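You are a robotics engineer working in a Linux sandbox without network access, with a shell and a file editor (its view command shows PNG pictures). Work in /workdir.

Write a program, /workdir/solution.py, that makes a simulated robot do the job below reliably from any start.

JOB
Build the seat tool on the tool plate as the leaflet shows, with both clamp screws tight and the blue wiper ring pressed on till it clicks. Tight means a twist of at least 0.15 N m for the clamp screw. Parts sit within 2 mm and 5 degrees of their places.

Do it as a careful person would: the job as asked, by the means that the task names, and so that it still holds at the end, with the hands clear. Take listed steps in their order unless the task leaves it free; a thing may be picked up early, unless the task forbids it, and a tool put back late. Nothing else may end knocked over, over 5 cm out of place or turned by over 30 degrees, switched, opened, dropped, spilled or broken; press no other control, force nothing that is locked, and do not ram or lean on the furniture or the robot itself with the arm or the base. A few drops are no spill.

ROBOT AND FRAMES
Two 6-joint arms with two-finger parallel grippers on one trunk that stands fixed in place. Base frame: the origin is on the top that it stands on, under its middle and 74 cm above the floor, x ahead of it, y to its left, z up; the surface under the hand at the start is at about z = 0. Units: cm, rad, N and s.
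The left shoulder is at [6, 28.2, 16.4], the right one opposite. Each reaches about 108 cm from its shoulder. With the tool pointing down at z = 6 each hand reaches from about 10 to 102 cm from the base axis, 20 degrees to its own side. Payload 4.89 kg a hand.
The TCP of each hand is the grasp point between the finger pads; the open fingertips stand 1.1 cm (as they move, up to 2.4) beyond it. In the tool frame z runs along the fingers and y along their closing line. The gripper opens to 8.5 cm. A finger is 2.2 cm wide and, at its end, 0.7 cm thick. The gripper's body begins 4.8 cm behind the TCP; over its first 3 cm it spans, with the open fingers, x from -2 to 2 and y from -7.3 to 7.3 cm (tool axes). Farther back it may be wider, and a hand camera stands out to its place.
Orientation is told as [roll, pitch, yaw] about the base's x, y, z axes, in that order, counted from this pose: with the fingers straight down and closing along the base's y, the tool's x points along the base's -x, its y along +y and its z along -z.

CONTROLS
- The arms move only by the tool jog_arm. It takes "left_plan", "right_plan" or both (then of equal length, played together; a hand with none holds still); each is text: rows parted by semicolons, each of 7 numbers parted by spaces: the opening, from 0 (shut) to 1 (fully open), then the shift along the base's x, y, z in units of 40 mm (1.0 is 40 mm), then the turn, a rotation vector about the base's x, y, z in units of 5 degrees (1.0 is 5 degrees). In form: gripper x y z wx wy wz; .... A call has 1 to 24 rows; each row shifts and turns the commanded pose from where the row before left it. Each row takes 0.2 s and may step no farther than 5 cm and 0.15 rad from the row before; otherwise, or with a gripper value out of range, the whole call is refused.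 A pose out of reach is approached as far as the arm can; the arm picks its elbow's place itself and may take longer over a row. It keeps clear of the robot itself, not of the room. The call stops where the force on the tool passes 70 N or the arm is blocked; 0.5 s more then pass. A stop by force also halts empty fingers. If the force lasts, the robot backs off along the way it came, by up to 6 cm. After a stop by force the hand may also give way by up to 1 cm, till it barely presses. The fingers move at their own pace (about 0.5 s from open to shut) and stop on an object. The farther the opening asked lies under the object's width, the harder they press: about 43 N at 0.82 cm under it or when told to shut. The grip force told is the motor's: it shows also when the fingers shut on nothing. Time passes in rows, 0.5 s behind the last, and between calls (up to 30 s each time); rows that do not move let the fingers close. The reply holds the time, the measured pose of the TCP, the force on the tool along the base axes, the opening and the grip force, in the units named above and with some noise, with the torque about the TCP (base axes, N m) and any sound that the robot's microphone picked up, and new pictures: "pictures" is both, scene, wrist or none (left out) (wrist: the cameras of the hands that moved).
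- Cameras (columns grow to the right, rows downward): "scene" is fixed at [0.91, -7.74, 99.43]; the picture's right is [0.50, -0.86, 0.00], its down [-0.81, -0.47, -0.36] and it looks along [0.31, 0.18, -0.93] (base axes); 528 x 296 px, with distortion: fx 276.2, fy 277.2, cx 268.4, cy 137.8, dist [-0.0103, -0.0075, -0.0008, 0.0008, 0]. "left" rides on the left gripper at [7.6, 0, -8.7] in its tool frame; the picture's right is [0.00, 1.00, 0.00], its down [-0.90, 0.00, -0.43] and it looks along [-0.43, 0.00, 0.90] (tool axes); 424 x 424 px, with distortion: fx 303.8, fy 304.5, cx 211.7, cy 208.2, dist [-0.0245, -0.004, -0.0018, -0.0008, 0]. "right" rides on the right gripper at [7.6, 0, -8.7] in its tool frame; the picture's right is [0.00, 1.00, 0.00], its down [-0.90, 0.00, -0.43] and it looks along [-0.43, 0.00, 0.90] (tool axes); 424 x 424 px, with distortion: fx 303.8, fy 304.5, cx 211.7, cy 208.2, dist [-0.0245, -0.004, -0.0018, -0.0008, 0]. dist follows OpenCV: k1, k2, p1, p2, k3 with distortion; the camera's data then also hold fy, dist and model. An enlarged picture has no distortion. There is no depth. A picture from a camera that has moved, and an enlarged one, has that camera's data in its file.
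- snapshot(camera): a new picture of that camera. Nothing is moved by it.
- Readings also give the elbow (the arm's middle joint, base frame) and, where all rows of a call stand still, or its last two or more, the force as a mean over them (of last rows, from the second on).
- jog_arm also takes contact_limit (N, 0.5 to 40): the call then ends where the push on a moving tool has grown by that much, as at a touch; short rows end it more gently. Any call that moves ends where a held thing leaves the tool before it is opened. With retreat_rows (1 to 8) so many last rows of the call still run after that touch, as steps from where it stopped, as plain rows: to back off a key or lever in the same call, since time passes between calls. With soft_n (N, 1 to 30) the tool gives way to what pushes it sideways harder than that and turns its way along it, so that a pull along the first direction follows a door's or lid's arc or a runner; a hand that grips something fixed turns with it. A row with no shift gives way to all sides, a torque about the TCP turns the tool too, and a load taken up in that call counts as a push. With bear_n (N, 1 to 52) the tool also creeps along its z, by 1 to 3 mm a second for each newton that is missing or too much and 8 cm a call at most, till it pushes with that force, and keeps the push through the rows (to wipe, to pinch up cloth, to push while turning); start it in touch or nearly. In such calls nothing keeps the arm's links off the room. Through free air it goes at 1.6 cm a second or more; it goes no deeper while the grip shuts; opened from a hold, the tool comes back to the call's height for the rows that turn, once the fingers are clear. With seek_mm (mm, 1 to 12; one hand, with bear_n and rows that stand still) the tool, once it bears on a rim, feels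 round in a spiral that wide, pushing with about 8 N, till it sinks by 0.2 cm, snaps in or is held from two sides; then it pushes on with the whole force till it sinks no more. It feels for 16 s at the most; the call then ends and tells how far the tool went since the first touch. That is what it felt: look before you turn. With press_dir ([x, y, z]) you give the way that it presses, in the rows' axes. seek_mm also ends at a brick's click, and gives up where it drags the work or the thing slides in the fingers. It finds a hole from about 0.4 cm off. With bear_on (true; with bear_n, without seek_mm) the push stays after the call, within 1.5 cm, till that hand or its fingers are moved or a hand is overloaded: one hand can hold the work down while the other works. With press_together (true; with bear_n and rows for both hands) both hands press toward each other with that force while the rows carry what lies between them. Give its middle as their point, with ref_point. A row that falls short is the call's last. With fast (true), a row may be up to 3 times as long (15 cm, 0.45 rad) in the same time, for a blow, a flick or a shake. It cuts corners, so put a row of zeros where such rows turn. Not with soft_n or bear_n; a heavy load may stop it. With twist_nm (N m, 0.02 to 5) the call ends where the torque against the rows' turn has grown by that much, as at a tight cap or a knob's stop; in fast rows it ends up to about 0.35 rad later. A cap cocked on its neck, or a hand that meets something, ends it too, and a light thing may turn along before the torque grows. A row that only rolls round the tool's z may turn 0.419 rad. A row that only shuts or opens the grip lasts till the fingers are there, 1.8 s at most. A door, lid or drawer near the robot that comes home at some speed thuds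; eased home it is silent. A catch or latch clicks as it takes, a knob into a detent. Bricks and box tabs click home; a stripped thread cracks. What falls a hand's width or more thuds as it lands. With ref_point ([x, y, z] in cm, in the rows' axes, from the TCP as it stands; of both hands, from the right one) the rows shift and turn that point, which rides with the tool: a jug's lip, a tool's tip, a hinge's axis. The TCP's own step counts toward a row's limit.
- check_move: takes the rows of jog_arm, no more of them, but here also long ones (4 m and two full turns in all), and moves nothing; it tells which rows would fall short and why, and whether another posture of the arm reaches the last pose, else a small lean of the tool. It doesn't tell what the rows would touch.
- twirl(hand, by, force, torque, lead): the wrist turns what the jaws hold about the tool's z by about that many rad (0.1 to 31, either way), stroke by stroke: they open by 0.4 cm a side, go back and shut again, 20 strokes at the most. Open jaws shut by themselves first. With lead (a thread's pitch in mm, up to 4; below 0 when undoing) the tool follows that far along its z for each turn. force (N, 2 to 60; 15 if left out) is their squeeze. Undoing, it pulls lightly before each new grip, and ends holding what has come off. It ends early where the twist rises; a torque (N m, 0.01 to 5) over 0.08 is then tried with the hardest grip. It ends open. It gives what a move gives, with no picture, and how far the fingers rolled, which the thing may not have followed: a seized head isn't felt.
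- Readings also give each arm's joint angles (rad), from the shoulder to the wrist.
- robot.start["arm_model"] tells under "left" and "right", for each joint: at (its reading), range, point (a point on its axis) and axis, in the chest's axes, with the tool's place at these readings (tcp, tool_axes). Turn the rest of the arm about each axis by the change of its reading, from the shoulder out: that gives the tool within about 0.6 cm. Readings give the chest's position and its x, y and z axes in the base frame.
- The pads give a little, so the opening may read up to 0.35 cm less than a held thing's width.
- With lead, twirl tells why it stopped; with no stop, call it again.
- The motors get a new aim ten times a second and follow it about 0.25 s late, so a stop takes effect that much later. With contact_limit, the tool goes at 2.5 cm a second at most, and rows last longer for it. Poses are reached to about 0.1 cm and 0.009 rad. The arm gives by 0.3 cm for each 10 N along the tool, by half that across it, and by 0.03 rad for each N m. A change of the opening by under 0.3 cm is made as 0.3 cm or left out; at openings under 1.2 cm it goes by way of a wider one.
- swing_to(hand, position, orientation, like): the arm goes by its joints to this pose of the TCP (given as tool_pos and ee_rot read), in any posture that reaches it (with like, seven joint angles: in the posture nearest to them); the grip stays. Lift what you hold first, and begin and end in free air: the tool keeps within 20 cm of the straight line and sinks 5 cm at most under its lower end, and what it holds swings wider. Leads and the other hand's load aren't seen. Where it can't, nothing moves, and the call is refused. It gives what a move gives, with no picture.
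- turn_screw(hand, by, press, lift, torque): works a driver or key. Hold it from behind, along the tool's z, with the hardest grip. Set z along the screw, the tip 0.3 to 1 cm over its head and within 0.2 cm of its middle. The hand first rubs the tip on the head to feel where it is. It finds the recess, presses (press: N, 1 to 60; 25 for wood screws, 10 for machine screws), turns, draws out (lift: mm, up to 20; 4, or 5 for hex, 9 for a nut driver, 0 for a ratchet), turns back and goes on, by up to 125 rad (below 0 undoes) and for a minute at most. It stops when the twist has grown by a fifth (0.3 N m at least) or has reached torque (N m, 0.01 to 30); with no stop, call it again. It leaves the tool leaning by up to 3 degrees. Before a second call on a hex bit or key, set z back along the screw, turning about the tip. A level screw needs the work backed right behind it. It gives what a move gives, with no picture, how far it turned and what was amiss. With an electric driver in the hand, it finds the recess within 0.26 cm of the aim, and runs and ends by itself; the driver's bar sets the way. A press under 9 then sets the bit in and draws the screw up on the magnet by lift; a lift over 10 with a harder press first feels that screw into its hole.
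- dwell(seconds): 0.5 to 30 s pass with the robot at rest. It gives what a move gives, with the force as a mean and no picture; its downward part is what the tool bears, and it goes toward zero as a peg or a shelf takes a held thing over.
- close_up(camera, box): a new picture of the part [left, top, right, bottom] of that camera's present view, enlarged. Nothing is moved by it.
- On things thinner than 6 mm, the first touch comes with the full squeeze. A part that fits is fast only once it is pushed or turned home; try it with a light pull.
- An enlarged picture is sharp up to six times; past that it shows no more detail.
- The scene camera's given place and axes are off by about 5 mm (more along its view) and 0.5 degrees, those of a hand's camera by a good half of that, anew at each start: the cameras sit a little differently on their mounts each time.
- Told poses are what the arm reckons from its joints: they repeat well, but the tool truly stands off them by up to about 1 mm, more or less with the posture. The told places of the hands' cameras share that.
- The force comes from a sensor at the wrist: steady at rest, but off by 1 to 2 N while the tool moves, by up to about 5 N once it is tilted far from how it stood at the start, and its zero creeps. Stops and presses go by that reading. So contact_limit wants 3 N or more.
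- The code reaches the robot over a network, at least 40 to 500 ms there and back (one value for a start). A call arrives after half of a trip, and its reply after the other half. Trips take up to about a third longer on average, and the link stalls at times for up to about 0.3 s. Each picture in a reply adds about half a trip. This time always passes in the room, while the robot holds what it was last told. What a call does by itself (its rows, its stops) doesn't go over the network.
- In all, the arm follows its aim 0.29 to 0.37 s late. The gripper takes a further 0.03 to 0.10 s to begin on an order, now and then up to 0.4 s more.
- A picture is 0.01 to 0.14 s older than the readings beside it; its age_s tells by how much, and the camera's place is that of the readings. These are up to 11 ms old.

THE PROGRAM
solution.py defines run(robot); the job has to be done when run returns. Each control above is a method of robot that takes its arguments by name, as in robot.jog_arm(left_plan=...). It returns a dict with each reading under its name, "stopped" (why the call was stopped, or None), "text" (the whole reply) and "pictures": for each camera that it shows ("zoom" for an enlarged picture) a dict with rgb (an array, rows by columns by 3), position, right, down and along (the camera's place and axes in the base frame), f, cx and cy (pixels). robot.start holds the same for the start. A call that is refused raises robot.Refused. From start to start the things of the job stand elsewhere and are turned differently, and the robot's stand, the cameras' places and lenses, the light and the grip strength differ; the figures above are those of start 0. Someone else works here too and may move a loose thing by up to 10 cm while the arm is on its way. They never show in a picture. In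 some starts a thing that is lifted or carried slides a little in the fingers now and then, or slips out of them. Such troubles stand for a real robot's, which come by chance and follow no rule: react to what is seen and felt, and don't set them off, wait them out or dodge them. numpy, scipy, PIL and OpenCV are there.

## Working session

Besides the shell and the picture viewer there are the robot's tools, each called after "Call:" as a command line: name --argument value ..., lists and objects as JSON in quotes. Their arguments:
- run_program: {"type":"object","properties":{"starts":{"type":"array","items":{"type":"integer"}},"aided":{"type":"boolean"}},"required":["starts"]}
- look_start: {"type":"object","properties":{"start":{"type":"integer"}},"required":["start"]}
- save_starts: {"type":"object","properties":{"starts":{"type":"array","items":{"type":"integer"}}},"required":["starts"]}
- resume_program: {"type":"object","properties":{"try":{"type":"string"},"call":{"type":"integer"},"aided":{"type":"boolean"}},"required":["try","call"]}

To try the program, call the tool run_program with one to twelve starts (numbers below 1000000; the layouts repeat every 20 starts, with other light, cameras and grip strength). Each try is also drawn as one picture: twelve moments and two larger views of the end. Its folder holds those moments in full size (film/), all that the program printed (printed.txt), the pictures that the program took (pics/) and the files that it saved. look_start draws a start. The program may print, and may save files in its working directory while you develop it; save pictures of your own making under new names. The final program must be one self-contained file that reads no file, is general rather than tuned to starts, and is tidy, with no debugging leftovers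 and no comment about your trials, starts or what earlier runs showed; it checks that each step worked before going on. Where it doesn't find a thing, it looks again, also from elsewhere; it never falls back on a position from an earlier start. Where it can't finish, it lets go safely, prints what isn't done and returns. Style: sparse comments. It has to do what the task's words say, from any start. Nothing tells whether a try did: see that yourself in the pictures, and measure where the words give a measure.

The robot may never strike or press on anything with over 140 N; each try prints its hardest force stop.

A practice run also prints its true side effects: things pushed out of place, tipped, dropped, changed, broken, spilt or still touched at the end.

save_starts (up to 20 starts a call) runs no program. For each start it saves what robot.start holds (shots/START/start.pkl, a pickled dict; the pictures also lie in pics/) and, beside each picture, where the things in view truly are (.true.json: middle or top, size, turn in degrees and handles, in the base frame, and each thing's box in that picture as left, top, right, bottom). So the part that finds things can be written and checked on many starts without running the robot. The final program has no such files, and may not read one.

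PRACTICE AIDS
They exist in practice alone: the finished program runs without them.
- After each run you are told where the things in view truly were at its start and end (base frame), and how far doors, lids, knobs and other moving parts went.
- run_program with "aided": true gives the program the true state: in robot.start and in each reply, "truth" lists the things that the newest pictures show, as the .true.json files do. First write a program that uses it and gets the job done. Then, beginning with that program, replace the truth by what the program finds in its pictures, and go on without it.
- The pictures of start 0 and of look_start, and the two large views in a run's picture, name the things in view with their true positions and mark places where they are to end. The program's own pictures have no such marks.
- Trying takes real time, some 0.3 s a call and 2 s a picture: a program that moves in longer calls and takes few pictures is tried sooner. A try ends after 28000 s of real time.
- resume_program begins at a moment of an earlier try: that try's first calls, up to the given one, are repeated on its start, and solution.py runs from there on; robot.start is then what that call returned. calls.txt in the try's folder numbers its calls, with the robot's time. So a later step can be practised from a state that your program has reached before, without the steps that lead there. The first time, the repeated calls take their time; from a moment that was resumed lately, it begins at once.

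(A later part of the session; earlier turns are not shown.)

Call:
run_program --starts '[1,7,18,10,6,11,13,14]' --aided true

```text
start 1: the program ran to its end; ended at 959 s after 645 calls; force stops 0; side effects: none; picture: runs/054_start1/film.png
truly, at the start (base frame, cm): tool plate middle [17.5, 8.2, 1.4], turned 169.0 degrees; bronze guide bush middle [28.3, 22.9, 3.0], turned -87.0 degrees; oval clamp middle [20.9, 30.4, 1.8], turned -87.0 degrees; seat mandrel middle [27.8, -10.5, 4.4], turned -78.0 degrees; pilot pin middle [29.5, -18.3, 3.6], turned -78.0 degrees; brass setting ring middle [22.9, -19.7, 1.6], turned -78.0 degrees; blue wiper ring middle [21.2, -11.9, 1.0], turned -78.0 degrees; seat tool leaflet middle [51.8, -5.8, 13.3], turned -78.0 degrees; yellow hex key middle [28.1, 32.5, 6.2], turned -87.0 degrees; mandrel tray middle [25.4, -15.1, 1.0], turned -78.0 degrees
truly, at the end (base frame, cm): tool plate middle [17.5, 8.1, 1.4], turned 169.0 degrees; oval clamp middle [17.5, 8.1, 3.8], turned -12.0 degrees; seat mandrel middle [17.5, 8.1, 4.5], turned -82.0 degrees; pilot pin middle [17.5, 8.1, 9.5], turned -84.0 degrees; brass setting ring middle [17.5, 8.1, 8.0], turned -94.0 degrees; clamp screw middle [21.3, 7.4, 3.6], turned 21.0 degrees; clamp screw middle [13.6, 8.9, 3.6], turned 119.0 degrees; blue wiper ring middle [17.5, 8.1, 5.7], turned -109.0 degrees; bush tray middle [24.4, 27.8, 2.4], turned -87.0 degrees; mandrel tray middle [25.3, -15.1, 1.0], turned -78.0 degrees; seat tool leaflet middle [51.8, -5.8, 13.3], turned -78.0 degrees
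The seat tool is built.
END #645 t958 cpu 41

start 7: the program ran to its end; ended at 964 s after 722 calls; force stops 0; side effects: none; picture: runs/054_start7/film.png
truly, at the start (base frame, cm): tool plate middle [31.7, -9.2, 1.4], turned -11.0 degrees; bronze guide bush middle [33.6, 5.8, 3.0], turned -90.0 degrees; oval clamp middle [26.6, 13.8, 1.8], turned -90.0 degrees; seat mandrel middle [32.7, -26.4, 4.4], turned -84.0 degrees; pilot pin middle [33.5, -34.4, 3.6], turned -84.0 degrees; clamp screw middle [28.8, 5.8, 2.0], turned -90.0 degrees; clamp screw middle [25.2, 5.8, 2.0], turned -90.0 degrees; blue wiper ring middle [26.0, -27.1, 1.0], turned -84.0 degrees; yellow hex key middle [34.0, 15.4, 6.2], turned -90.0 degrees; seat tool leaflet middle [57.8, -13.8, 13.3], turned -89.0 degrees; bush tray middle [30.0, 11.0, 2.4], turned -90.0 degrees; mandrel tray middle [29.7, -30.7, 1.0], turned -84.0 degrees
truly, at the end (base frame, cm): tool plate middle [31.7, -9.2, 1.4], turned -11.0 degrees; bronze guide bush middle [31.7, -9.2, 3.3], turned -57.0 degrees; oval clamp middle [31.7, -9.2, 3.8], turned -12.0 degrees; seat mandrel middle [31.7, -9.2, 4.5], turned -88.0 degrees; pilot pin middle [31.7, -9.2, 9.5], turned -78.0 degrees; brass setting ring middle [31.7, -9.3, 8.0], turned -89.0 degrees; clamp screw middle [35.5, -9.9, 3.6], turned 12.0 degrees; clamp screw middle [27.9, -8.5, 3.6], turned 118.0 degrees; blue wiper ring middle [31.7, -9.2, 5.7], turned -96.0 degrees; yellow hex key middle [33.9, 15.4, 6.2], turned -90.0 degrees; seat tool leaflet middle [57.8, -13.8, 13.3], turned -89.0 degrees; mandrel tray middle [29.7, -30.7, 1.0], turned -84.0 degrees; bush tray middle [30.0, 11.0, 2.4], turned -90.0 degrees
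The seat tool is built.
END #722 t964 cpu 41

start 18: the program ran to its end; ended at 879 s after 628 calls; force stops 0; side effects: none; picture: runs/054_start18/film.png
truly, at the start (base frame, cm): tool plate middle [29.3, 6.8, 1.4], turned 32.0 degrees; bronze guide bush middle [28.6, 25.8, 3.0], turned -90.0 degrees; oval clamp middle [21.6, 33.8, 1.8], turned -90.0 degrees; seat mandrel middle [28.5, -9.1, 4.4], turned -91.0 degrees; brass setting ring middle [21.6, -17.0, 1.6], turned -91.0 degrees; blue wiper ring middle [21.7, -9.0, 1.0], turned -91.0 degrees; seat tool leaflet middle [54.0, 1.7, 13.3], turned -82.0 degrees; yellow hex key middle [29.0, 35.4, 6.2], turned -90.0 degrees; mandrel tray middle [25.0, -13.0, 1.0], turned -91.0 degrees
truly, at the end (base frame, cm): tool plate middle [29.3, 6.8, 1.4], turned 32.0 degrees; oval clamp middle [29.4, 6.8, 3.8], turned -149.0 degrees; seat mandrel middle [29.4, 6.8, 4.5], turned -87.0 degrees; pilot pin middle [29.4, 6.8, 9.5], turned -87.0 degrees; brass setting ring middle [29.4, 6.8, 8.0], turned -87.0 degrees; clamp screw middle [32.7, 8.9, 3.6], turned -86.0 degrees; clamp screw middle [26.0, 4.8, 3.6], turned 141.0 degrees; blue wiper ring middle [29.4, 6.8, 5.7], turned -177.0 degrees; seat tool leaflet middle [54.0, 1.7, 13.3], turned -82.0 degrees; mandrel tray middle [25.0, -13.0, 1.0], turned -91.0 degrees; yellow hex key middle [29.0, 35.4, 6.2], turned -90.0 degrees; bush tray middle [25.0, 31.0, 2.4], turned -90.0 degrees
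The seat tool is built.
END #628 t879 cpu 41

start 10: the program ran to its end; ended at 994 s after 663 calls; force stops 0; side effects: none; picture: runs/054_start10/film.png
truly, at the start (base frame, cm): tool plate middle [26.2, 0.1, 1.4], turned 44.0 degrees; bronze guide bush middle [28.1, 16.3, 3.0], turned -88.0 degrees; oval clamp middle [20.8, 24.0, 1.8], turned -88.0 degrees; seat mandrel middle [30.2, -17.0, 4.4], turned -93.0 degrees; pilot pin middle [29.8, -25.0, 3.6], turned -93.0 degrees; brass setting ring middle [23.0, -24.6, 1.6], turned -93.0 degrees; blue wiper ring middle [23.4, -16.6, 1.0], turned -93.0 degrees; seat tool leaflet middle [48.7, -8.8, 13.3], turned -85.0 degrees; yellow hex key middle [28.2, 25.9, 6.2], turned -88.0 degrees; bush tray middle [24.3, 21.4, 2.4], turned -88.0 degrees; mandrel tray middle [26.6, -20.8, 1.0], turned -93.0 degrees
truly, at the end (base frame, cm): tool plate middle [26.1, 0.1, 1.4], turned 44.0 degrees; oval clamp middle [26.1, 0.1, 3.8], turned -137.0 degrees; seat mandrel middle [26.1, 0.1, 4.5], turned -99.0 degrees; pilot pin middle [26.1, 0.1, 9.5], turned -99.0 degrees; brass setting ring middle [26.1, 0.1, 8.0], turned -87.0 degrees; clamp screw middle [28.9, 2.8, 3.6], turned -97.0 degrees; clamp screw middle [23.3, -2.6, 3.6], turned 179.0 degrees; blue wiper ring middle [26.1, 0.1, 5.7], turned -173.0 degrees; seat tool leaflet middle [48.7, -8.8, 13.3], turned -85.0 degrees; yellow hex key middle [28.2, 25.9, 6.2], turned -88.0 degrees; mandrel tray middle [26.6, -20.8, 1.0], turned -93.0 degrees; bush tray middle [24.3, 21.4, 2.4], turned -88.0 degrees
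The seat tool is built.
END #663 t994 cpu 41

start 6: the program ran to its end; ended at 1171 s after 644 calls; force stops 0; side effects: none; picture: runs/054_start6/film.png
truly, at the start (base frame, cm): tool plate middle [27.2, 3.1, 1.4], turned -34.0 degrees; bronze guide bush middle [33.1, 25.1, 3.0], turned -83.0 degrees; oval clamp middle [25.2, 32.1, 1.8], turned -83.0 degrees; seat mandrel middle [33.7, -13.9, 4.4], turned -90.0 degrees; pilot pin middle [33.8, -21.9, 3.6], turned -90.0 degrees; brass setting ring middle [27.0, -22.0, 1.6], turned -90.0 degrees; clamp screw middle [28.4, 24.5, 2.0], turned -83.0 degrees; clamp screw middle [24.8, 24.0, 2.0], turned -83.0 degrees; blue wiper ring middle [26.9, -14.0, 1.0], turned -90.0 degrees; seat tool leaflet middle [54.0, 6.5, 13.3], turned -100.0 degrees; yellow hex key middle [32.3, 34.6, 6.2], turned -83.0 degrees; mandrel tray middle [30.3, -18.0, 1.0], turned -90.0 degrees; bush tray middle [28.9, 29.8, 2.4], turned -83.0 degrees
truly, at the end (base frame, cm): tool plate middle [27.1, 2.9, 1.4], turned -33.0 degrees; bronze guide bush middle [27.2, 2.9, 3.3], turned -53.0 degrees; oval clamp middle [27.2, 2.9, 3.8], turned -35.0 degrees; seat mandrel middle [27.1, 2.9, 4.5], turned -104.0 degrees; pilot pin middle [27.2, 3.0, 9.5], turned -95.0 degrees; brass setting ring middle [27.2, 2.9, 8.0], turned -94.0 degrees; clamp screw middle [30.4, 0.8, 3.6], turned 23.0 degrees; clamp screw middle [23.9, 5.1, 3.6], turned -41.0 degrees; blue wiper ring middle [27.1, 2.9, 5.7], turned -139.0 degrees; seat tool leaflet middle [54.0, 6.5, 13.3], turned -100.0 degrees; mandrel tray middle [30.3, -18.0, 1.0], turned -90.0 degrees; yellow hex key middle [32.3, 34.6, 6.2], turned -83.0 degrees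; bush tray middle [28.9, 29.8, 2.4], turned -83.0 degrees
The seat tool is built.
END #644 t1171 cpu 39

start 11: the program ran to its end; ended at 896 s after 657 calls; force stops 0; side effects: none; picture: runs/054_start11/film.png
truly, at the start (base frame, cm): tool plate middle [26.0, 3.9, 1.4], turned -7.0 degrees; bronze guide bush middle [32.6, 24.6, 3.0], turned -120.0 degrees; oval clamp middle [30.5, 35.0, 1.8], turned -120.0 degrees; seat mandrel middle [33.7, -11.7, 4.4], turned -101.0 degrees; pilot pin middle [32.2, -19.6, 3.6], turned -101.0 degrees; brass setting ring middle [25.5, -18.3, 1.6], turned -101.0 degrees; blue wiper ring middle [27.0, -10.5, 1.0], turned -101.0 degrees; yellow hex key middle [37.7, 32.7, 6.2], turned -120.0 degrees; seat tool leaflet middle [58.5, -1.0, 13.3], turned -97.0 degrees; bush tray middle [32.1, 30.9, 2.4], turned -120.0 degrees; mandrel tray middle [29.6, -15.0, 1.0], turned -101.0 degrees
truly, at the end (base frame, cm): tool plate middle [26.1, 3.9, 1.4], turned -7.0 degrees; oval clamp middle [26.1, 3.9, 3.8], turned -8.0 degrees; seat mandrel middle [26.1, 3.9, 4.5], turned -101.0 degrees; pilot pin middle [26.1, 3.9, 9.5], turned -101.0 degrees; brass setting ring middle [26.1, 3.9, 8.0], turned -90.0 degrees; clamp screw middle [29.9, 3.4, 3.6], turned -104.0 degrees; clamp screw middle [22.2, 4.4, 3.6], turned -110.0 degrees; blue wiper ring middle [26.1, 3.9, 5.7], turned -97.0 degrees; mandrel tray middle [29.6, -15.0, 1.0], turned -101.0 degrees; yellow hex key middle [37.7, 32.7, 6.2], turned -120.0 degrees; seat tool leaflet middle [58.5, -1.0, 13.3], turned -97.0 degrees; bush tray middle [32.1, 30.9, 2.4], turned -120.0 degrees
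The seat tool is built.
END #657 t896 cpu 41

start 13: the program ran to its end; ended at 1096 s after 623 calls; force stops 0; side effects: none; picture: runs/054_start13/film.png
truly, at the start (base frame, cm): tool plate middle [31.2, -4.0, 1.4], turned 164.0 degrees; bronze guide bush middle [33.4, 14.8, 3.0], turned -104.0 degrees; oval clamp middle [28.5, 24.3, 1.8], turned -104.0 degrees; seat mandrel middle [33.4, -19.0, 4.4], turned -90.0 degrees; pilot pin middle [33.4, -27.0, 3.6], turned -90.0 degrees; brass setting ring middle [26.6, -27.0, 1.6], turned -90.0 degrees; blue wiper ring middle [26.6, -19.0, 1.0], turned -90.0 degrees; seat tool leaflet middle [58.8, 6.8, 13.3], turned -99.0 degrees; yellow hex key middle [36.0, 24.1, 6.2], turned -104.0 degrees; bush tray middle [31.1, 20.7, 2.4], turned -104.0 degrees; mandrel tray middle [30.0, -23.0, 1.0], turned -90.0 degrees
truly, at the end (base frame, cm): tool plate middle [31.2, -4.1, 1.4], turned 164.0 degrees; oval clamp middle [31.2, -4.1, 3.8], turned -17.0 degrees; seat mandrel middle [31.3, -4.1, 4.5], turned -89.0 degrees; pilot pin middle [31.2, -4.1, 9.5], turned -89.0 degrees; brass setting ring middle [31.3, -4.1, 8.0], turned -89.0 degrees; clamp screw middle [35.0, -5.2, 3.6], turned -88.0 degrees; clamp screw middle [27.5, -3.1, 3.6], turned 110.0 degrees; blue wiper ring middle [31.2, -4.1, 5.7], turned -113.0 degrees; mandrel tray middle [30.0, -23.0, 1.0], turned -90.0 degrees; yellow hex key middle [36.0, 24.1, 6.2], turned -104.0 degrees; seat tool leaflet middle [58.8, 6.8, 13.3], turned -99.0 degrees; bush tray middle [31.1, 20.7, 2.4], turned -104.0 degrees
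The seat tool is built.
END #623 t1096 cpu 40

start 14: the program ran to its end; ended at 1132 s after 665 calls; force stops 0; side effects: none; picture: runs/054_start14/film.png
truly, at the start (base frame, cm): tool plate middle [33.9, -10.5, 1.4], turned 177.0 degrees; bronze guide bush middle [33.6, 5.8, 3.0], turned -90.0 degrees; oval clamp middle [26.6, 13.8, 1.8], turned -90.0 degrees; seat mandrel middle [33.4, -26.5, 4.4], turned -80.0 degrees; pilot pin middle [34.7, -34.3, 3.6], turned -80.0 degrees; brass setting ring middle [28.0, -35.5, 1.6], turned -80.0 degrees; blue wiper ring middle [26.7, -27.6, 1.0], turned -80.0 degrees; seat tool leaflet middle [56.7, -4.2, 13.3], turned -92.0 degrees; yellow hex key middle [34.0, 15.4, 6.2], turned -90.0 degrees; mandrel tray middle [30.7, -31.0, 1.0], turned -80.0 degrees; bush tray middle [30.0, 11.0, 2.4], turned -90.0 degrees
truly, at the end (base frame, cm): tool plate middle [33.8, -10.5, 1.4], turned 178.0 degrees; oval clamp middle [33.8, -10.5, 3.8], turned 176.0 degrees; seat mandrel middle [33.9, -10.5, 4.5], turned -76.0 degrees; pilot pin middle [33.9, -10.5, 9.5], turned -76.0 degrees; brass setting ring middle [33.9, -10.5, 8.0], turned -76.0 degrees; clamp screw middle [29.9, -10.3, 3.6], turned 142.0 degrees; blue wiper ring middle [33.9, -10.5, 5.7], turned -96.0 degrees; seat tool leaflet middle [56.7, -4.2, 13.3], turned -92.0 degrees; yellow hex key middle [34.0, 15.4, 6.2], turned -90.0 degrees; mandrel tray middle [30.7, -31.0, 1.0], turned -80.0 degrees; bush tray middle [30.0, 11.0, 2.4], turned -90.0 degrees
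The seat tool is built.
END #665 t1131 cpu 41
```

```bash
cd /workdir; cat dev/mk.sh; dev/mk.sh final; wc solution.py; awk 'length>120' solution.py | wc -l; grep 'wring ->' runs/054_*/log.txt | head -50
```

```text
#!/bin/sh
# usage: mk.sh [extra files]   (practice build);  mk.sh final
cd /workdir/dev
if [ "$1" = final ]; then cat vision.py motion.py job.py > ../solution.py; else cat vision.py motion.py job.py debug.py "$@" > ../solution.py; fi
python -m py_compile ../solution.py && rm -rf ../__pycache__
 1464  8537 71118 solution.py
0
runs/054_start1/log.txt:    wring -> 0.17
runs/054_start1/log.txt:    wring -> 0.17
runs/054_start1/log.txt:    wring -> 0.14
runs/054_start1/log.txt:    wring -> 0.18
runs/054_start10/log.txt:    wring -> 0.19
runs/054_start10/log.txt:    wring -> 0.17
runs/054_start10/log.txt:    wring -> 0.18
runs/054_start10/log.txt:    wring -> 0.16
runs/054_start11/log.txt:    wring -> 0.16
runs/054_start11/log.txt:    wring -> 0.16
runs/054_start11/log.txt:    wring -> 0.18
runs/054_start11/log.txt:    wring -> 0.19
runs/054_start13/log.txt:    wring -> 0.16
runs/054_start13/log.txt:    wring -> 0.16
runs/054_start13/log.txt:    wring -> 0.17
runs/054_start13/log.txt:    wring -> 0.20
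runs/054_start14/log.txt:    wring -> 0.16
runs/054_start14/log.txt:    wring -> 0.14
runs/054_start14/log.txt:    wring -> 0.20
runs/054_start14/log.txt:    wring -> 0.18
runs/054_start18/log.txt:    wring -> 0.16
runs/054_start18/log.txt:    wring -> 0.15
runs/054_start18/log.txt:    wring -> 0.20
runs/054_start18/log.txt:    wring -> 0.19
runs/054_start6/log.txt:    wring -> 0.17
runs/054_start6/log.txt:    wring -> 0.18
runs/054_start6/log.txt:    wring -> 0.21
runs/054_start6/log.txt:    wring -> 0.17
runs/054_start7/log.txt:    wring -> 0.16
runs/054_start7/log.txt:    wring -> 0.16
runs/054_start7/log.txt:    wring -> 0.22
runs/054_start7/log.txt:    wring -> 0.09
```

```bash
cd /workdir; cat dev/vision.py
```

```text
"""Builds the seat tool: bush, clamp, two screws, wiper ring, mandrel, pilot pin, setting ring.

Lengths are in cm. Things are found by fitting their edges in the hand cameras' pictures.
"""
import math
from functools import cached_property
from itertools import product
from typing import NamedTuple

import cv2
import numpy as np
from scipy.ndimage import maximum_filter
from scipy.optimize import least_squares
from scipy.spatial.transform import Rotation

UP = np.array([0.0, 0.0, 1.0])


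def unit(v):
    return v / (np.linalg.norm(v, axis=-1, keepdims=True) + 1e-12)


def turn(rotvec):
    return Rotation.from_rotvec(np.asarray(rotvec, float)).as_matrix()


def rotvec(matrix):
    return Rotation.from_matrix(matrix).as_rotvec()


def wrap(angle, period=2 * math.pi):
    return (angle + period / 2) % period - period / 2


def righting(axis, goal=UP):
    """The shortest turn that brings axis onto goal."""
    across = np.cross(axis, goal)
    return turn(unit(across) * math.atan2(np.linalg.norm(across), axis @ goal))


class Pose:
    def __init__(self, p=(0, 0, 0), R=None, yaw=0.0):
        self.p = np.array(p, float)
        self.R = turn(UP * yaw) if R is None else R

    def __call__(self, points):
        return np.asarray(points, float) @ self.R.T + self.p

    def __matmul__(self, other):
        return Pose(self(other.p), self.R @ other.R)

    def inverse(self):
        return Pose(-self.R.T @ self.p, self.R.T)

    def shifted(self, step):
        return Pose(self.p + step, self.R)

    def turned(self, R, about):
        return Pose(about + R @ (self.p - about), R @ self.R)

    @property
    def yaw(self):
        return math.atan2(self.R[1, 0] - self.R[0, 1], self.R[0, 0] + self.R[1, 1])

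    @property
    def axis(self):
        return self.R[:, 2]

    @property
    def tilt(self):
        return math.acos(np.clip(self.R[2, 2], -1, 1))


# ---------------------------------------------------------------- shapes

def circle(r, z, x=0.0, y=0.0, spacing=0.16):
    n = int(np.clip(2 * math.pi * r / spacing, 16, 56))
    a = (np.arange(n) + 0.5) * 2 * math.pi / n
    out = np.stack([np.cos(a), np.sin(a), 0 * a], 1)
    return r * out + [x, y, z], np.cross(UP, out)


def line(a, b, spacing=0.16):
    a, b = np.array(a, float), np.array(b, float)
    n = max(2, round(np.linalg.norm(b - a) / spacing))
    return a + (np.arange(n)[:, None] + 0.5) / n * (b - a), np.tile(unit(b - a), (n, 1))


def hull(discs):
    """The outline of a band drawn round discs (x, y, r)."""
    points = np.concatenate([circle(r, 0, x, y, 0.02)[0][:, :2] for x, y, r in discs])
    return cv2.convexHull(points.astype(np.float32))[:, 0].astype(float)


def rounded(half_x, half_y, r):
    return hull([(i * (half_x - r), j * (half_y - r), r) for i in (-1, 1) for j in (-1, 1)])


def loop(outline, z, spacing):
    closed = np.vstack([outline, outline[:1]])
    run = np.r_[0, np.cumsum(np.linalg.norm(np.diff(closed, axis=0), axis=1))]
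    s = np.arange(0, run[-1], spacing)

    def at(s):
        return np.stack([np.interp(s % run[-1], run, closed[:, k]) for k in (0, 1)] + [0 * s + z], 1)
    return at(s), unit(at(s + 0.05) - at(s - 0.05))


def joined(curves):
    return np.concatenate([c[0] for c in curves]), np.concatenate([c[1] for c in curves])


class Shape:
    """A body with its foot at the origin: its edges, and the room that it fills."""
    period = 0.0
    RAY = np.r_[np.arange(0.06, 0.7, 0.05), np.arange(0.7, 9, 0.15)]
    CELL = 0.02

    def hides(self, points, eye):
        ray = points[:, None] + self.RAY[:, None] * unit(eye - points)[:, None]
        return self.fills(ray).any(1)

    def edges(self, eye, most):
        points, tangents = self.curves(eye)
        if len(points) > most:
            some = np.linspace(0, len(points) - 1, most).astype(int)
            points, tangents = points[some], tangents[some]
        seen = ~self.hides(points, eye)
        return points[seen], tangents[seen]

    @cached_property
    def corners(self):
        return np.concatenate([self.curves(np.array(eye, float))[0] for eye in ((99, 0, 9), (0, 99, 9))])

    @property
    def middle(self):
        return UP * self.height / 2

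    @property
    def half(self):
        return max(self.radius, self.height / 2)

    def bearings(self, steepest, miss):
        """Ways to turn the shape, tilted by up to steepest, such that its edges move by about miss between them."""
        step, lean = miss / self.half, 2.4 * miss / (self.height + 0.5 * self.radius)
        for tilt in np.linspace(0, steepest, math.ceil(steepest / lean) + 1):
            ways = math.ceil(2 * math.pi * math.sin(tilt) / lean) + 1
            for heading, yaw in product(np.arange(ways) * 2 * math.pi / ways, np.arange(0, self.period or step, step)):
                yield turn(tilt * np.array([math.cos(heading), math.sin(heading), 0])) @ turn(UP * yaw)

    def paint(self, polygon, origin):
        cells = np.round((np.array(polygon) - origin) / self.CELL).astype(np.int32)
        grid = np.zeros(cells.max(0)[::-1] + 4, np.uint8)
        cv2.fillPoly(grid, [cells], 1)
        self.grid, self.origin = cv2.erode(grid, np.ones((3, 3), np.uint8)) > 0, origin

    def painted(self, a, b):
        rows, cols = self.grid.shape
        return self.grid[np.clip(np.rint((b - self.origin[1]) / self.CELL).astype(int), 0, rows - 1),
                         np.clip(np.rint((a - self.origin[0]) / self.CELL).astype(int), 0, cols - 1)]


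class Lathe(Shape):
    """A turned part, from its section (r, z), which runs up the outside and down the bore."""

    def __init__(self, section, plain=()):
        self.section = np.array(section, float)
        self.radius, self.height = self.section.max(0)
        self.paint([(r if r else -0.06, z) for r, z in section], np.array([-0.1, -0.1]))
        self.rims = joined([circle(r, z) for i, (r, z) in enumerate(section) if r and i not in plain])

    def fills(self, points):
        return self.painted(np.hypot(points[..., 0], points[..., 1]), points[..., 2])

    def curves(self, eye):
        found = [self.rims]
        heading, away = math.atan2(eye[1], eye[0]), math.hypot(eye[0], eye[1])
        for (r0, z0), (r1, z1) in zip(self.section, self.section[1:]):
            if z1 - z0 > 0.4:
                cosine = (r0 + (r1 - r0) * (eye[2] - z0) / (z1 - z0)) / (away + 1e-9)
                if abs(cosine) < 0.8:
                    for a in (heading - math.acos(cosine), heading + math.acos(cosine)):
                        c, s = math.cos(a), math.sin(a)
                        found.append(line([r0 * c, r0 * s, z0], [r1 * c, r1 * s, z1], 0.1))
        return joined(found)


class Slab(Shape):
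    """A flat part, from its outline, its holes (x, y, r, chamfer) and its thickness."""
    period = math.pi

    def __init__(self, outline, holes, height, spacing, underside=True):
        self.height, self.holes = height, holes
        self.radius = np.linalg.norm(outline, axis=1).max()
        self.paint(outline, outline.min(0) - 0.1)
        found = [loop(outline, height, spacing)]
        if underside:
            found.append(loop(outline, 0.0, 2 * spacing))
        for x, y, r, chamfer in holes:
            found.append(circle(r, height - chamfer, x, y, spacing))
            if chamfer > 0.07:
                found.append(circle(r + chamfer, height, x, y, spacing))
        self.rims = joined(found)

    def fills(self, points):
        x, y, z = np.moveaxis(points, -1, 0)
        inside = self.painted(x, y) & (z > 0.02) & (z < self.height - 0.02)
        for hx, hy, r, chamfer in self.holes:
            inside &= np.hypot(x - hx, y - hy) > r + 0.02 + np.maximum(0, z - self.height + chamfer)
        return inside

    def curves(self, eye):
        return self.rims


class Bar(Shape):
    """A box with rounded edges, which shows only by its silhouette."""
    period = math.pi

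    def __init__(self, half, r):
        self.core, self.r = np.array(half) - r, r
        self.radius, self.height = half[0], 2 * half[2]

    def fills(self, points):
        return np.linalg.norm(np.maximum(abs(points - self.middle) - self.core, 0), axis=-1) < self.r - 0.03

    def curves(self, eye):
        sight = unit(self.middle - eye)
        across = righting(UP, sight)
        corners = self.middle + self.core * (2 * np.array(list(np.ndindex(2, 2, 2))) - 1)
        points = np.concatenate([corner + circle(self.r, 0, spacing=0.05)[0] @ righting(UP, unit(corner - eye)).T
                                 for corner in corners])
        local = (points - eye) @ across
        rim = points[cv2.convexHull((local[:, :2] / local[:, 2:]).astype(np.float32), returnPoints=False)[:, 0]]
        return joined([line(a, b) if np.linalg.norm(b - a) > 0.3 else (a[None], unit(b - c)[None])
                       for c, a, b in zip(np.roll(rim, 1, 0), rim, np.roll(rim, -1, 0))])


class Group(Shape):
    """Shapes at fixed poses to each other; those in screens only hide the others."""

    def __init__(self, members, screens=(), period=2 * math.pi):
        self.members, self.screens, self.period = list(members), list(screens), period
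        self.radius = max(np.linalg.norm(pose.p[:2]) + shape.radius for shape, pose in members)
        self.height = max(pose.p[2] + shape.height for shape, pose in members)

    def fills(self, points):
        flat, filled = points.reshape(-1, 3), np.zeros(points.shape[:-1], bool)
        squares = np.einsum("ij,ij->i", flat, flat)
        for shape, pose in self.members + self.screens:
            middle, bound = pose(shape.middle), math.hypot(shape.radius, shape.height / 2)
            near = np.flatnonzero(squares - flat @ (2 * middle) < bound ** 2 - middle @ middle)
            filled.flat[near] |= shape.fills((flat[near] - pose.p) @ pose.R)
        return filled

    def curves(self, eye):
        found = []
        for shape, pose in self.members:
            points, tangents = shape.curves(pose.inverse()(eye))
            found.append((pose(points), tangents @ pose.R.T))
        return joined(found)


class Stretched(Shape):
    def __init__(self, shape, scale):
        self.shape, self.scale = shape, np.array(scale, float)
        self.radius, self.height = shape.radius * self.scale[:2].max(), shape.height

    def fills(self, points):
        return self.shape.fills(points / self.scale)

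    def curves(self, eye):
        points, tangents = self.shape.curves(eye / self.scale)
        return points * self.scale, unit(tangents * self.scale)


SCREW_X = 3.87
PLATE = Slab(rounded(8.0, 5.2, 0.55),
             [(0, 0, 2.03, 0.1)] + [(i * SCREW_X, 0, 0.42, 0.05) for i in (-1, 1)]
             + [(i * 6.6, j * 3.8, 0.45, 0.05) for i in (-1, 1) for j in (-1, 1)], 2.8, 0.3, underside=False)
CLAMP = Slab(hull([(0, 0, 2.85), (-SCREW_X, 0, 1.17), (SCREW_X, 0, 1.17)]),
             [(0, 0, 2.02, 0.08)] + [(i * SCREW_X, 0, 0.44, 0.04) for i in (-1, 1)], 1.0, 0.18)
BUSH = Lathe([(1.41, 0), (1.9, 0), (2.0, 0.1), (2.0, 2.0), (2.4, 2.0), (2.4, 2.5), (2.0, 2.5), (2.0, 4.3),
              (1.89, 4.41), (1.75, 4.41), (1.75, 4.9), (1.66, 5.0), (1.51, 5.0), (1.41, 4.9)], plain=(0, 1, 3, 9))
SCREW = Lathe([(0, 0), (0.33, 0), (0.4, 0.07), (0.4, 2.2), (0.65, 2.2), (0.65, 2.96), (0.61, 3.0),
               (0.34, 3.0), (0.32, 2.55), (0, 2.55)], plain=(1, 3, 6, 8))
WIPER = Lathe([(1.76, 0), (2.2, 0), (2.2, 0.85), (2.05, 1.0), (1.53, 1.0), (1.43, 0.9), (1.43, 0.6), (1.76, 0.6)],
              plain=(0, 6, 7))
MANDREL = Lathe([(0, 0), (1.28, 0), (1.39, 0.11), (1.39, 6.0), (1.8, 6.0), (1.8, 7.0), (1.3, 7.0), (1.3, 7.7),
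                 (1.2, 7.8), (0.8, 7.8), (0.71, 7.71), (0.71, 5.8), (0, 5.8)], plain=(1, 3, 11))
PIN = Lathe([(0, 0), (0.6, 0), (0.7, 0.1), (0.7, 3.43), (0.55, 3.6), (0.35, 3.6), (0.35, 5.5), (0.18, 6.2), (0, 6.2)],
            plain=(1, 5, 6))
RING = Lathe([(1.31, 0), (1.7, 0), (1.7, 0.75), (1.65, 0.8), (1.4, 0.8), (1.31, 0.71)], plain=(3,))
HANDLE = Bar((4.15, 0.8, 0.9), 0.42)
SHAFT = Lathe([(0, 0), (0.31, 0), (0.31, 9.6), (0, 9.6)], plain=(2,))
KEY = Group([(HANDLE, Pose([0, 0, 9.6])), (SHAFT, Pose())], period=math.pi)
TRAY = Group([(Slab(rounded(9.5, 7.5, 0.9), [], 0.0, 0.3, underside=False), Pose([0, 0, 1.1]))])
RIM = Group([(Slab(rounded(9.3, 7.3, 0.7), [], 0.0, 0.15, underside=False), Pose([0, 0, z])) for z in (0.3, 1.1)])


def sleeve(inner, outer, height):
    return Lathe([(inner, 0), (outer, 0), (outer, height), (inner, height)], plain=(0,))


# ---------------------------------------------------------------- pictures

class View:
    """A picture without distortion; mount is the camera's true pose in its told frame."""

    def __init__(self, picture, mount):
        axes = np.array([picture["right"], picture["down"], picture["along"]], float).T
        self.told = Pose(picture["position"], Rotation.from_matrix(axes).as_matrix())
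        self.camera = self.told @ mount
        self.f, self.centre = picture["f"], np.array([picture["cx"], picture["cy"]])
        self.rgb = picture["rgb"]
        self.size = np.array(self.rgb.shape[1::-1])
        toned = 255 * (self.rgb.astype(np.float32) / 255) ** 0.7
        self.image = cv2.GaussianBlur(toned, (0, 0), 0.9)
        gx, gy = (cv2.Sobel(self.image, -1, *order) / 8 for order in ((1, 0), (0, 1)))
        self.field = np.stack([(gx * gx - gy * gy).sum(2), (2 * gx * gy).sum(2)], -1)
        power = np.linalg.norm(self.field, axis=2, keepdims=True)
        self.faint = 1.5 + 1.5 * math.sqrt(np.percentile(power, 35))
        self.field /= power + self.faint ** 2
        self.free = np.zeros(self.rgb.shape[:2], np.uint8)
        self.free[4:-4, 4:-4] = 1

    def cover(self, points):
        """Leaves out the part of the picture that a body with these corners hides."""
        rim = cv2.convexHull(np.clip(self.project(points), -9999, 9999).astype(np.int32))
        cv2.fillConvexPoly(self.free, rim, 0)
        self.field *= self.free[..., None]

    def ignore(self, shape, pose, width):
        """Leaves out the edges of a thing that is known."""
        points, pixels, _ = self.outline(shape, pose, 4000)
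        for (u, v), scale in zip(np.clip(pixels, -999, 9999), self.scale(pose(points))):
            cv2.circle(self.free, (round(u), round(v)), round(1 + width * np.clip(scale, 0, 200)), 0, -1)
        self.field *= self.free[..., None]

    def busy_spots(self, size, count):
        """The rays to the places, size pixels wide, with most strong edges that run more than one way."""
        strength = np.linalg.norm(self.field, axis=2)
        total, aligned = (cv2.GaussianBlur(layer, (0, 0), size / 2)
                          for layer in (strength ** 8, self.field * strength[..., None] ** 7))
        busy = total - np.linalg.norm(aligned, axis=2)
        peaks = sorted(np.argwhere(busy == maximum_filter(busy, round(size))), key=lambda peak: -busy[tuple(peak)])
        return [self.camera.R @ np.r_[(peak[::-1] - self.centre) / self.f, 1] for peak in peaks[:count]]

    def at_height(self, ray, z):
        return self.camera.p + ray * (z - self.camera.p[2]) / ray[2]

    def project(self, points, camera=None):
        camera = camera or self.camera
        local = (points - camera.p) @ camera.R
        return local[..., :2] / np.maximum(local[..., 2:], 0.1) * self.f + self.centre

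    def scale(self, point):
        return self.f / ((point - self.camera.p) @ self.camera.axis)

    def shows(self, pixels):
        at = np.clip(pixels, 0, self.size - 1).astype(int)
        return self.free[at[:, 1], at[:, 0]] > 0

    def outline(self, shape, pose, most=1200):
        """The edge points of a shape that should show, their pixels and their normals there."""
        points, tangents = shape.edges(pose.inverse()(self.camera.p), most)
        pixels = self.project(pose(points))
        along = unit(self.project(pose(points + 0.01 * tangents)) - pixels)
        return points, pixels, along[:, ::-1] * [1, -1]

    def nearest_edges(self, pixels, normals, reach):
        steps = np.arange(-reach - 1, reach + 1.01, 0.5)
        at = (pixels[:, None] + steps[:, None] * normals[:, None]).astype(np.float32)
        colours = cv2.remap(self.image, at[..., 0], at[..., 1], cv2.INTER_LINEAR, borderMode=cv2.BORDER_REPLICATE)
        slope = np.linalg.norm(colours[:, 2:] - colours[:, :-2], axis=2)
        before, here, after, steps = slope[:, :-2], slope[:, 1:-1], slope[:, 2:], steps[2:-2]
        peaks = np.sqrt(here) * (here >= before) * (here >= after) * np.exp(-0.7 * (steps / reach) ** 2)
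        best = np.arange(len(pixels)), peaks.argmax(1)
        bend = np.minimum(before[best] - 2 * here[best] + after[best], -1e-6)
        offset = steps[best[1]] + 0.25 * np.clip((before[best] - after[best]) / bend, -1, 1)
        weight = (peaks[best] > 0) * here[best] ** 2 / (here[best] ** 2 + self.faint ** 2)
        return offset, weight * self.shows(pixels)

    def match(self, shape, pose):
        """The share of a shape's edges that the picture bears out."""
        _, pixels, normals = self.outline(shape, pose)
        shown = self.shows(pixels)
        if shown.sum() < 12:
            return 0.0
        offset, weight = self.nearest_edges(pixels, normals, 3)
        at = np.clip(np.rint(pixels + offset[:, None] * normals).astype(int), 0, self.size - 1)
        agree = (unit(self.field[at[:, 1], at[:, 0]]) * doubled(normals)).sum(1)
        slack = max(1.0, 0.03 * self.scale(pose.p))
        good = weight * np.clip(2.5 * agree - 1.4, 0, 1) * np.exp(-0.5 * (offset / slack) ** 2)
        return good.sum() / max(shown.sum(), 0.5 * len(shown))


def doubled(normals):
    return np.stack([normals[:, 0] ** 2 - normals[:, 1] ** 2, 2 * normals[:, 0] * normals[:, 1]], 1)


def fit(views, shape, pose, spread, reach=4.0, frame=np.eye(3)):
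    """Moves a shape onto the edges in the views; spread is the doubt along the frame's axes and about them."""
    spread = np.array(spread, float) + 1e-6
    start, pivot = pose, pose([0, 0, 0.8 * shape.height])

    def posed(x):
        return start.turned(turn(frame @ x[3:]), pivot).shifted(frame @ x[:3])

    x = np.zeros(6)
    for width in (reach, reach, 0.6 * reach + 0.8, 0.3 * reach + 1.4, 2.0, 2.0):
        pairs = []
        for view in views:
            points, pixels, normals = view.outline(shape, posed(x))
            if len(points):
                offset, weight = view.nearest_edges(pixels, normals, width)
                pairs.append((view, points, pixels + offset[:, None] * normals, normals, weight))
        if not pairs:
            break

        def misses(x):
            pose = posed(x)
            return np.concatenate([((view.project(pose(points)) - goal) * normals).sum(1)
                                   for view, points, goal, normals, _ in pairs])
        weights = np.concatenate([pair[4] for pair in pairs])
        for _ in range(3):
            miss = misses(x)
            slopes = np.stack([(misses(x + 1e-4 * e) - miss) / 1e-4 for e in np.eye(6)], 1)
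            w = 0.3 * weights / (1 + (miss / (0.3 * width)) ** 2)
            x = x - np.linalg.solve(slopes.T @ (slopes * w[:, None]) + np.diag(spread ** -2),
                                    slopes.T @ (w * miss) + x / spread ** 2)
    return posed(x)


def scan(view, shape, poses, reach, axes=((1, 0, 0), (0, 1, 0)), keep=6, grain=2.5):
    """The likeliest of the poses, each shifted by up to reach along two axes."""
    axes = np.array(axes, float)
    step = grain / view.scale(poses[0].p)
    field = cv2.GaussianBlur(view.field, (0, 0), 0.5 * grain)
    lens = view.camera.R @ np.array([[view.f, 0, 0], [0, view.f, 0], [*view.centre, 1]])
    tiles = math.ceil(reach / max(2.5, 0.7 * shape.radius))
    side = math.ceil(2 * reach / tiles / step)
    offsets = (np.arange(tiles * side) + 0.5) * step - tiles * side * step / 2
    shifts = offsets[:, None, None] * axes[0] + offsets[None, :, None] * axes[1]
    scores = np.zeros((len(poses),) + shifts.shape[:2])
    for k, pose in enumerate(poses):
        for i, j in np.ndindex(tiles, tiles):
            tile = np.s_[i * side:(i + 1) * side, j * side:(j + 1) * side]
            points, _, normals = view.outline(shape, pose.shifted(shifts[tile].mean((0, 1))), 250)
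            if len(points) < 12:
                continue
            here = ((pose(points) - view.camera.p) @ lens).astype(np.float32)
            moved = (shifts[tile].reshape(-1, 3) @ lens).astype(np.float32)
            u, v, depth = (moved[:, c, None] + here[:, c] for c in range(3))
            seen = cv2.remap(field, u / depth, v / depth, cv2.INTER_LINEAR)
            scores[k][tile] = (seen.reshape(len(moved), -1) @ doubled(normals).astype(np.float32).ravel()
                               / len(points)).reshape(side, side)
    peaks = np.argwhere(scores == maximum_filter(scores, 3))
    peaks = sorted(peaks, key=lambda peak: -scores[tuple(peak)])[:keep]
    return [poses[k].shifted(shifts[i, j]) for k, i, j in peaks]


def ranked(findings):
    return sorted(findings, key=lambda finding: -finding[0])


def fits(views, shape, guesses, spread, *more):
    """The match and pose that each guess leads to, the best first."""
    poses = [fit(views, shape, guess, spread, *more) for guess in guesses]
    return ranked((np.mean([view.match(shape, pose) for view in views]), pose) for pose in poses)


def locate(view, shape, near, reach, swing=0.0, spread=None, grain=2.5, keep=6):
    """The match and pose of a shape that stands within reach of near, turned by up to swing."""
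    step = 1.5 * grain / view.scale(near.p) / shape.radius
    swing = min(swing, shape.period / 2)
    yaws = np.linspace(-swing, swing, 2 * math.ceil(swing / step) + 1)
    poses = [Pose(near.p, turn(UP * yaw) @ near.R) for yaw in yaws]
    spread = spread or [0.3, 0.3, 0.03, 0, 0, 0.1 * bool(shape.period)]
    return fits([view], shape, scan(view, shape, poses, reach, keep=keep, grain=grain), spread, 1.6 * grain)[0]
```

```bash
cd /workdir; cat dev/motion.py
```

```text
# ---------------------------------------------------------------- arms

class Trouble(Exception):
    """A step that did not work."""


class Blocked(Trouble):
    """A move that fell short."""


OPEN = 8.5
STILL = [(np.zeros(3), np.zeros(3))]


def fingertip(gap):
    """How far the fingertips stand beyond the TCP at this opening."""
    return 1.1 + math.sqrt(5.75 ** 2 - (3.7 - (OPEN - gap) / 2) ** 2) - 4.4


def aimed(yaw, pitch=0.0, roll=0.0):
    return Rotation.from_euler("xyz", [roll, pitch, yaw]).as_matrix()


def finger_boxes(gap):
    """Pads, links and knuckles as boxes (low corner, high corner) in the hand's frame."""
    y, z = gap / 2, -fingertip(gap)
    boxes = np.array([[(-1.1, y, z), (1.1, y + 0.75, z + 3.8)],
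                      [(-1.0, y + 0.7, z + 1.5), (1.0, y + 1.8, z + 4.0)],
                      [(-1.5, y + 0.7, z + 4.0), (1.5, y + 2.6, 4.8)]])
    return np.concatenate([boxes, np.sort(boxes * [1, -1, 1], axis=1)])


def hand_boxes(gap):
    """The fingers, their outer links, the palm, the wrist and the camera."""
    y = np.linspace(gap / 2 + 3.05, 6.8, 4)
    links = [[(-1.4, -max(y[i:i + 2]), 4 + 2 * i), (1.4, max(y[i:i + 2]), 6 + 2 * i)] for i in range(3)]
    return np.concatenate([finger_boxes(gap), links, [[(-2, -gap / 2 - 1.5, 4.8), (2, gap / 2 + 1.5, 8)],
                                                      [(-4, -4.5, 7.8), (4, 4.5, 30)],
                                                      [(-10.5, -2.5, 6.5), (0, 2.5, 12)]]])


def box_corners(box):
    return np.array([[box[i, 0], box[j, 1], box[k, 2]] for i, j, k in np.ndindex(2, 2, 2)])


def room(hand, boxes, points):
    """The least distance from the points to the boxes, which ride with the hand."""
    local = hand.inverse()(points)[:, None]
    return np.linalg.norm(np.maximum(np.maximum(boxes[:, 0] - local, local - boxes[:, 1]), 0), axis=2).min()


class Arm:
    """One arm. Its pose is unturned with the fingers down, closing along y, the camera towards -x."""

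    def __init__(self, robot, side):
        self.robot, self.side = robot, side
        self.sign = 1 if side == "left" else -1
        self.base = np.array(robot.start["arm_model"][side]["point"][0][:2])
        self.reply, self.opening, self.sounds = robot.start, OPEN, []
        self.lens = robot.start["pictures"][side]
        self.mount = Pose()
        self.rig = self.pose.inverse() @ View(self.lens, self.mount).told
        self.load, self.grip = None, None

    def reading(self, name):
        return self.reply[f"{self.side}_{name}"]

    @property
    def pose(self):
        return Pose(self.reading("tool_pos"), Rotation.from_euler("xyz", self.reading("ee_rot")).as_matrix())

    @property
    def gap(self):
        return self.reading("finger_gap")

    def facing(self, point):
        """The yaw at which the wrist is in the middle of its range, with the hand over point."""
        out = np.asarray(point)[:2] - self.base
        return math.atan2(out[1], out[0]) + self.sign * math.asin(min(1.0, 13.3 / np.linalg.norm(out)))

    def leans_badly(self, hand):
        """Whether the wrist would come low, or near the leaflet, which stands behind the work."""
        return hand.tilt > 1.0 or max(hand.axis[0], hand.axis[:2] @ unit(self.base - hand.p[:2])) > 0.42

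    def stretch(self, hand):
        """How far the wrist comes towards the end of its reach, or towards the trunk."""
        wrist = hand([0, 0, 27])
        return max(0.0, np.linalg.norm(wrist[:2] - self.base) - 75, 23 - wrist[0])

    def plan(self, rows):
        return {f"{self.side}_plan": ";".join(
            " ".join(f"{v:.5f}" for v in (self.opening / OPEN, *shift / 4, *np.degrees(spin) / 5))
            for shift, spin in rows)}

    def between(self, start, goal, step, spin):
        """Poses from start to goal that turn the way that the wrist has room for."""
        yaws = [self.facing(pose.p) + wrap(pose.yaw - self.facing(pose.p)) for pose in (start, goal)]
        first, last = (turn(-UP * pose.yaw) @ pose.R for pose in (start, goal))
        lean = rotvec(last @ first.T)
        angle = abs(yaws[1] - yaws[0]) + np.linalg.norm(lean)
        n = max(1, math.ceil(np.linalg.norm(goal.p - start.p) / step), math.ceil(angle / spin))
        return [Pose(start.p + t * (goal.p - start.p),
                     turn(UP * (yaws[0] + t * (yaws[1] - yaws[0]))) @ turn(t * lean) @ first)
                for t in np.linspace(0, 1, n + 1)]

    def rows(self, goals, step, spin=0.14):
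        legs = [self.between(a, b, step, spin) for a, b in zip([self.pose] + goals, goals)]
        return [(b.p - a.p, rotvec(b.R @ a.R.T)) for leg in legs for a, b in zip(leg, leg[1:])]

    def jog(self, rows, **options):
        """Plays the rows and tells whether all of them ran."""
        for first in range(0, len(rows), 24):
            self.reply = self.robot.jog_arm(**self.plan(rows[first:first + 24]), **options)
            self.sounds += [line for line in self.reply["text"].split("\n") if line.startswith("heard")]
            if self.reply["stopped"] or "out of reach" in self.reply["text"]:
                return False
        return True

    def grip_gave(self):
        """Whether the last call ended only because the squeeze fell off."""
        if "left the tool" not in (self.reply["stopped"] or ""):
            return False
        self.jog(STILL)
        self.check_load()
        return True

    def check_load(self):
        if self.load and not self.load.held_at(self.gap, self.reading("grasp_force")):
            lost, self.load = self.load, None
            lost.place = self.pose @ self.grip
            raise Trouble(f"the {lost.name} is not in the fingers")

    def way(self, goal, height):
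        """Up to height, across, and down to goal."""
        over = [pose.shifted(UP * max(0.0, height - pose.p[2])) for pose in (self.pose, goal)]
        return [pose for pose, end in zip(over, (self.pose, goal)) if pose.p[2] > end.p[2]] + [goal]

    def move(self, goal, height=0.0, step=3.0):
        for _ in range(4):
            if self.jog(self.rows(self.way(goal, height), step) + STILL):
                return self.check_load()
            if not self.grip_gave():
                break
        raise Blocked(f"the {self.side} arm could not move as planned")

    def settle(self, goal, point=(0, 0, 0), within=0.035):
        """Brings the hand to goal as nearly as the joints allow, judged at a point that rides with it."""
        for _ in range(5):
            off = goal(point) - self.pose(point)
            if np.linalg.norm(off * [1, 1, 0.4]) < within and abs(wrap(goal.yaw - self.pose.yaw)) < 0.006:
                break
            self.move(goal)

    def feel(self, goal, limit, step=0.5):
        """Moves gently towards goal and tells whether it got there without a touch."""
        for _ in range(4):
            if self.jog(self.rows([goal], step), contact_limit=limit):
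                return True
            if not self.grip_gave():
                break
        return False

    def can(self, rows):
        return len(rows) <= 24 and "every row is in reach" in self.robot.check_move(**self.plan(rows))["text"]

    def reaches(self, *goals):
        return self.can(self.rows(list(goals), 15.0, 0.8))

    def fingers(self, opening):
        self.opening = min(OPEN, opening)
        self.jog(STILL * 2)

    def look(self, point, half, past_load=True):
        """An enlarged picture of what lies within half of point."""
        hand = self.pose
        local = (hand @ self.rig @ self.mount).inverse()(point)
        size = self.lens["rgb"].shape[0]
        side = int(np.clip(2 * half * self.lens["f"] / local[2], size / 6, size))
        middle = local[:2] / local[2] * self.lens["f"] + [self.lens["cx"], self.lens["cy"]]
        left, top = (int(np.clip(v - side / 2, 0, size - side)) for v in middle)
        reply = self.robot.close_up(camera=self.side, box=[left, top, left + side, top + side])
        view = View(reply["pictures"]["zoom"], self.mount)
        for box in finger_boxes(self.gap - 0.1):
            view.cover(hand(box_corners(box)))
        if self.load and past_load:
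            view.cover((hand @ self.grip)(self.load.shape.corners))
        return view

    def rise(self, height=40.0):
        self.move(self.pose.shifted(UP * max(0.0, height - self.pose.p[2])))

    def stand_by(self):
        if self.pose.p[2] > 50:
            self.move(Pose([30, self.sign * 22, 60], yaw=-0.3 * self.sign))
        self.rise(22)
        self.move(Pose([36, self.sign * 25, 40], yaw=-0.5 * self.sign))

    def park(self):
        """Folds the arm up high, its shoulder turned away from the trays."""
        self.move(Pose([30, self.sign * 22, 60], yaw=-0.3 * self.sign))
        self.move(Pose([17, self.sign * 17, 66], aimed(-0.3 * self.sign, 0.2)))


def rolling(angle, step=0.41):
    n = max(1, math.ceil(abs(angle) / step))
    return [(np.zeros(3), UP * angle / n)] * n


def over(point, yaw, height, ahead):
    """The hand's pose at a height, that far ahead of point; at 7.6 the camera is right over it."""
    R = aimed(yaw)
    return Pose(np.r_[point[:2], height] + ahead * R[:, 0], R)


def calibrate(sightings):
    """The camera's mount and the plate's pose, from the plate as seen from several sides."""
    marks = np.array([[x, y, PLATE.height] for x in (-7, 0, 7) for y in (-4.5, 4.5)])
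    seen = [view.project(pose(marks)) for view, pose in sightings]
    first = sightings[0][1]

    def solved(x):
        return Pose(x[:3], turn(x[3:6])), Pose(x[6:9], yaw=x[9])

    def misses(x):
        mount, plate = solved(x)
        off = [(view.project(plate(marks), view.told @ mount) - pixels).ravel() / view.scale(plate.p)
               for (view, _), pixels in zip(sightings, seen)]
        return np.concatenate([np.concatenate(off) / 0.03, x[:3] / 0.4, x[3:6] / 0.008, x[8:9] / 0.04])
    result = least_squares(misses, np.r_[np.zeros(6), first.p[:2], 0, first.yaw], x_scale="jac")
    return (*solved(result.x), 0.03 * abs(result.fun[:-7]).max())
```

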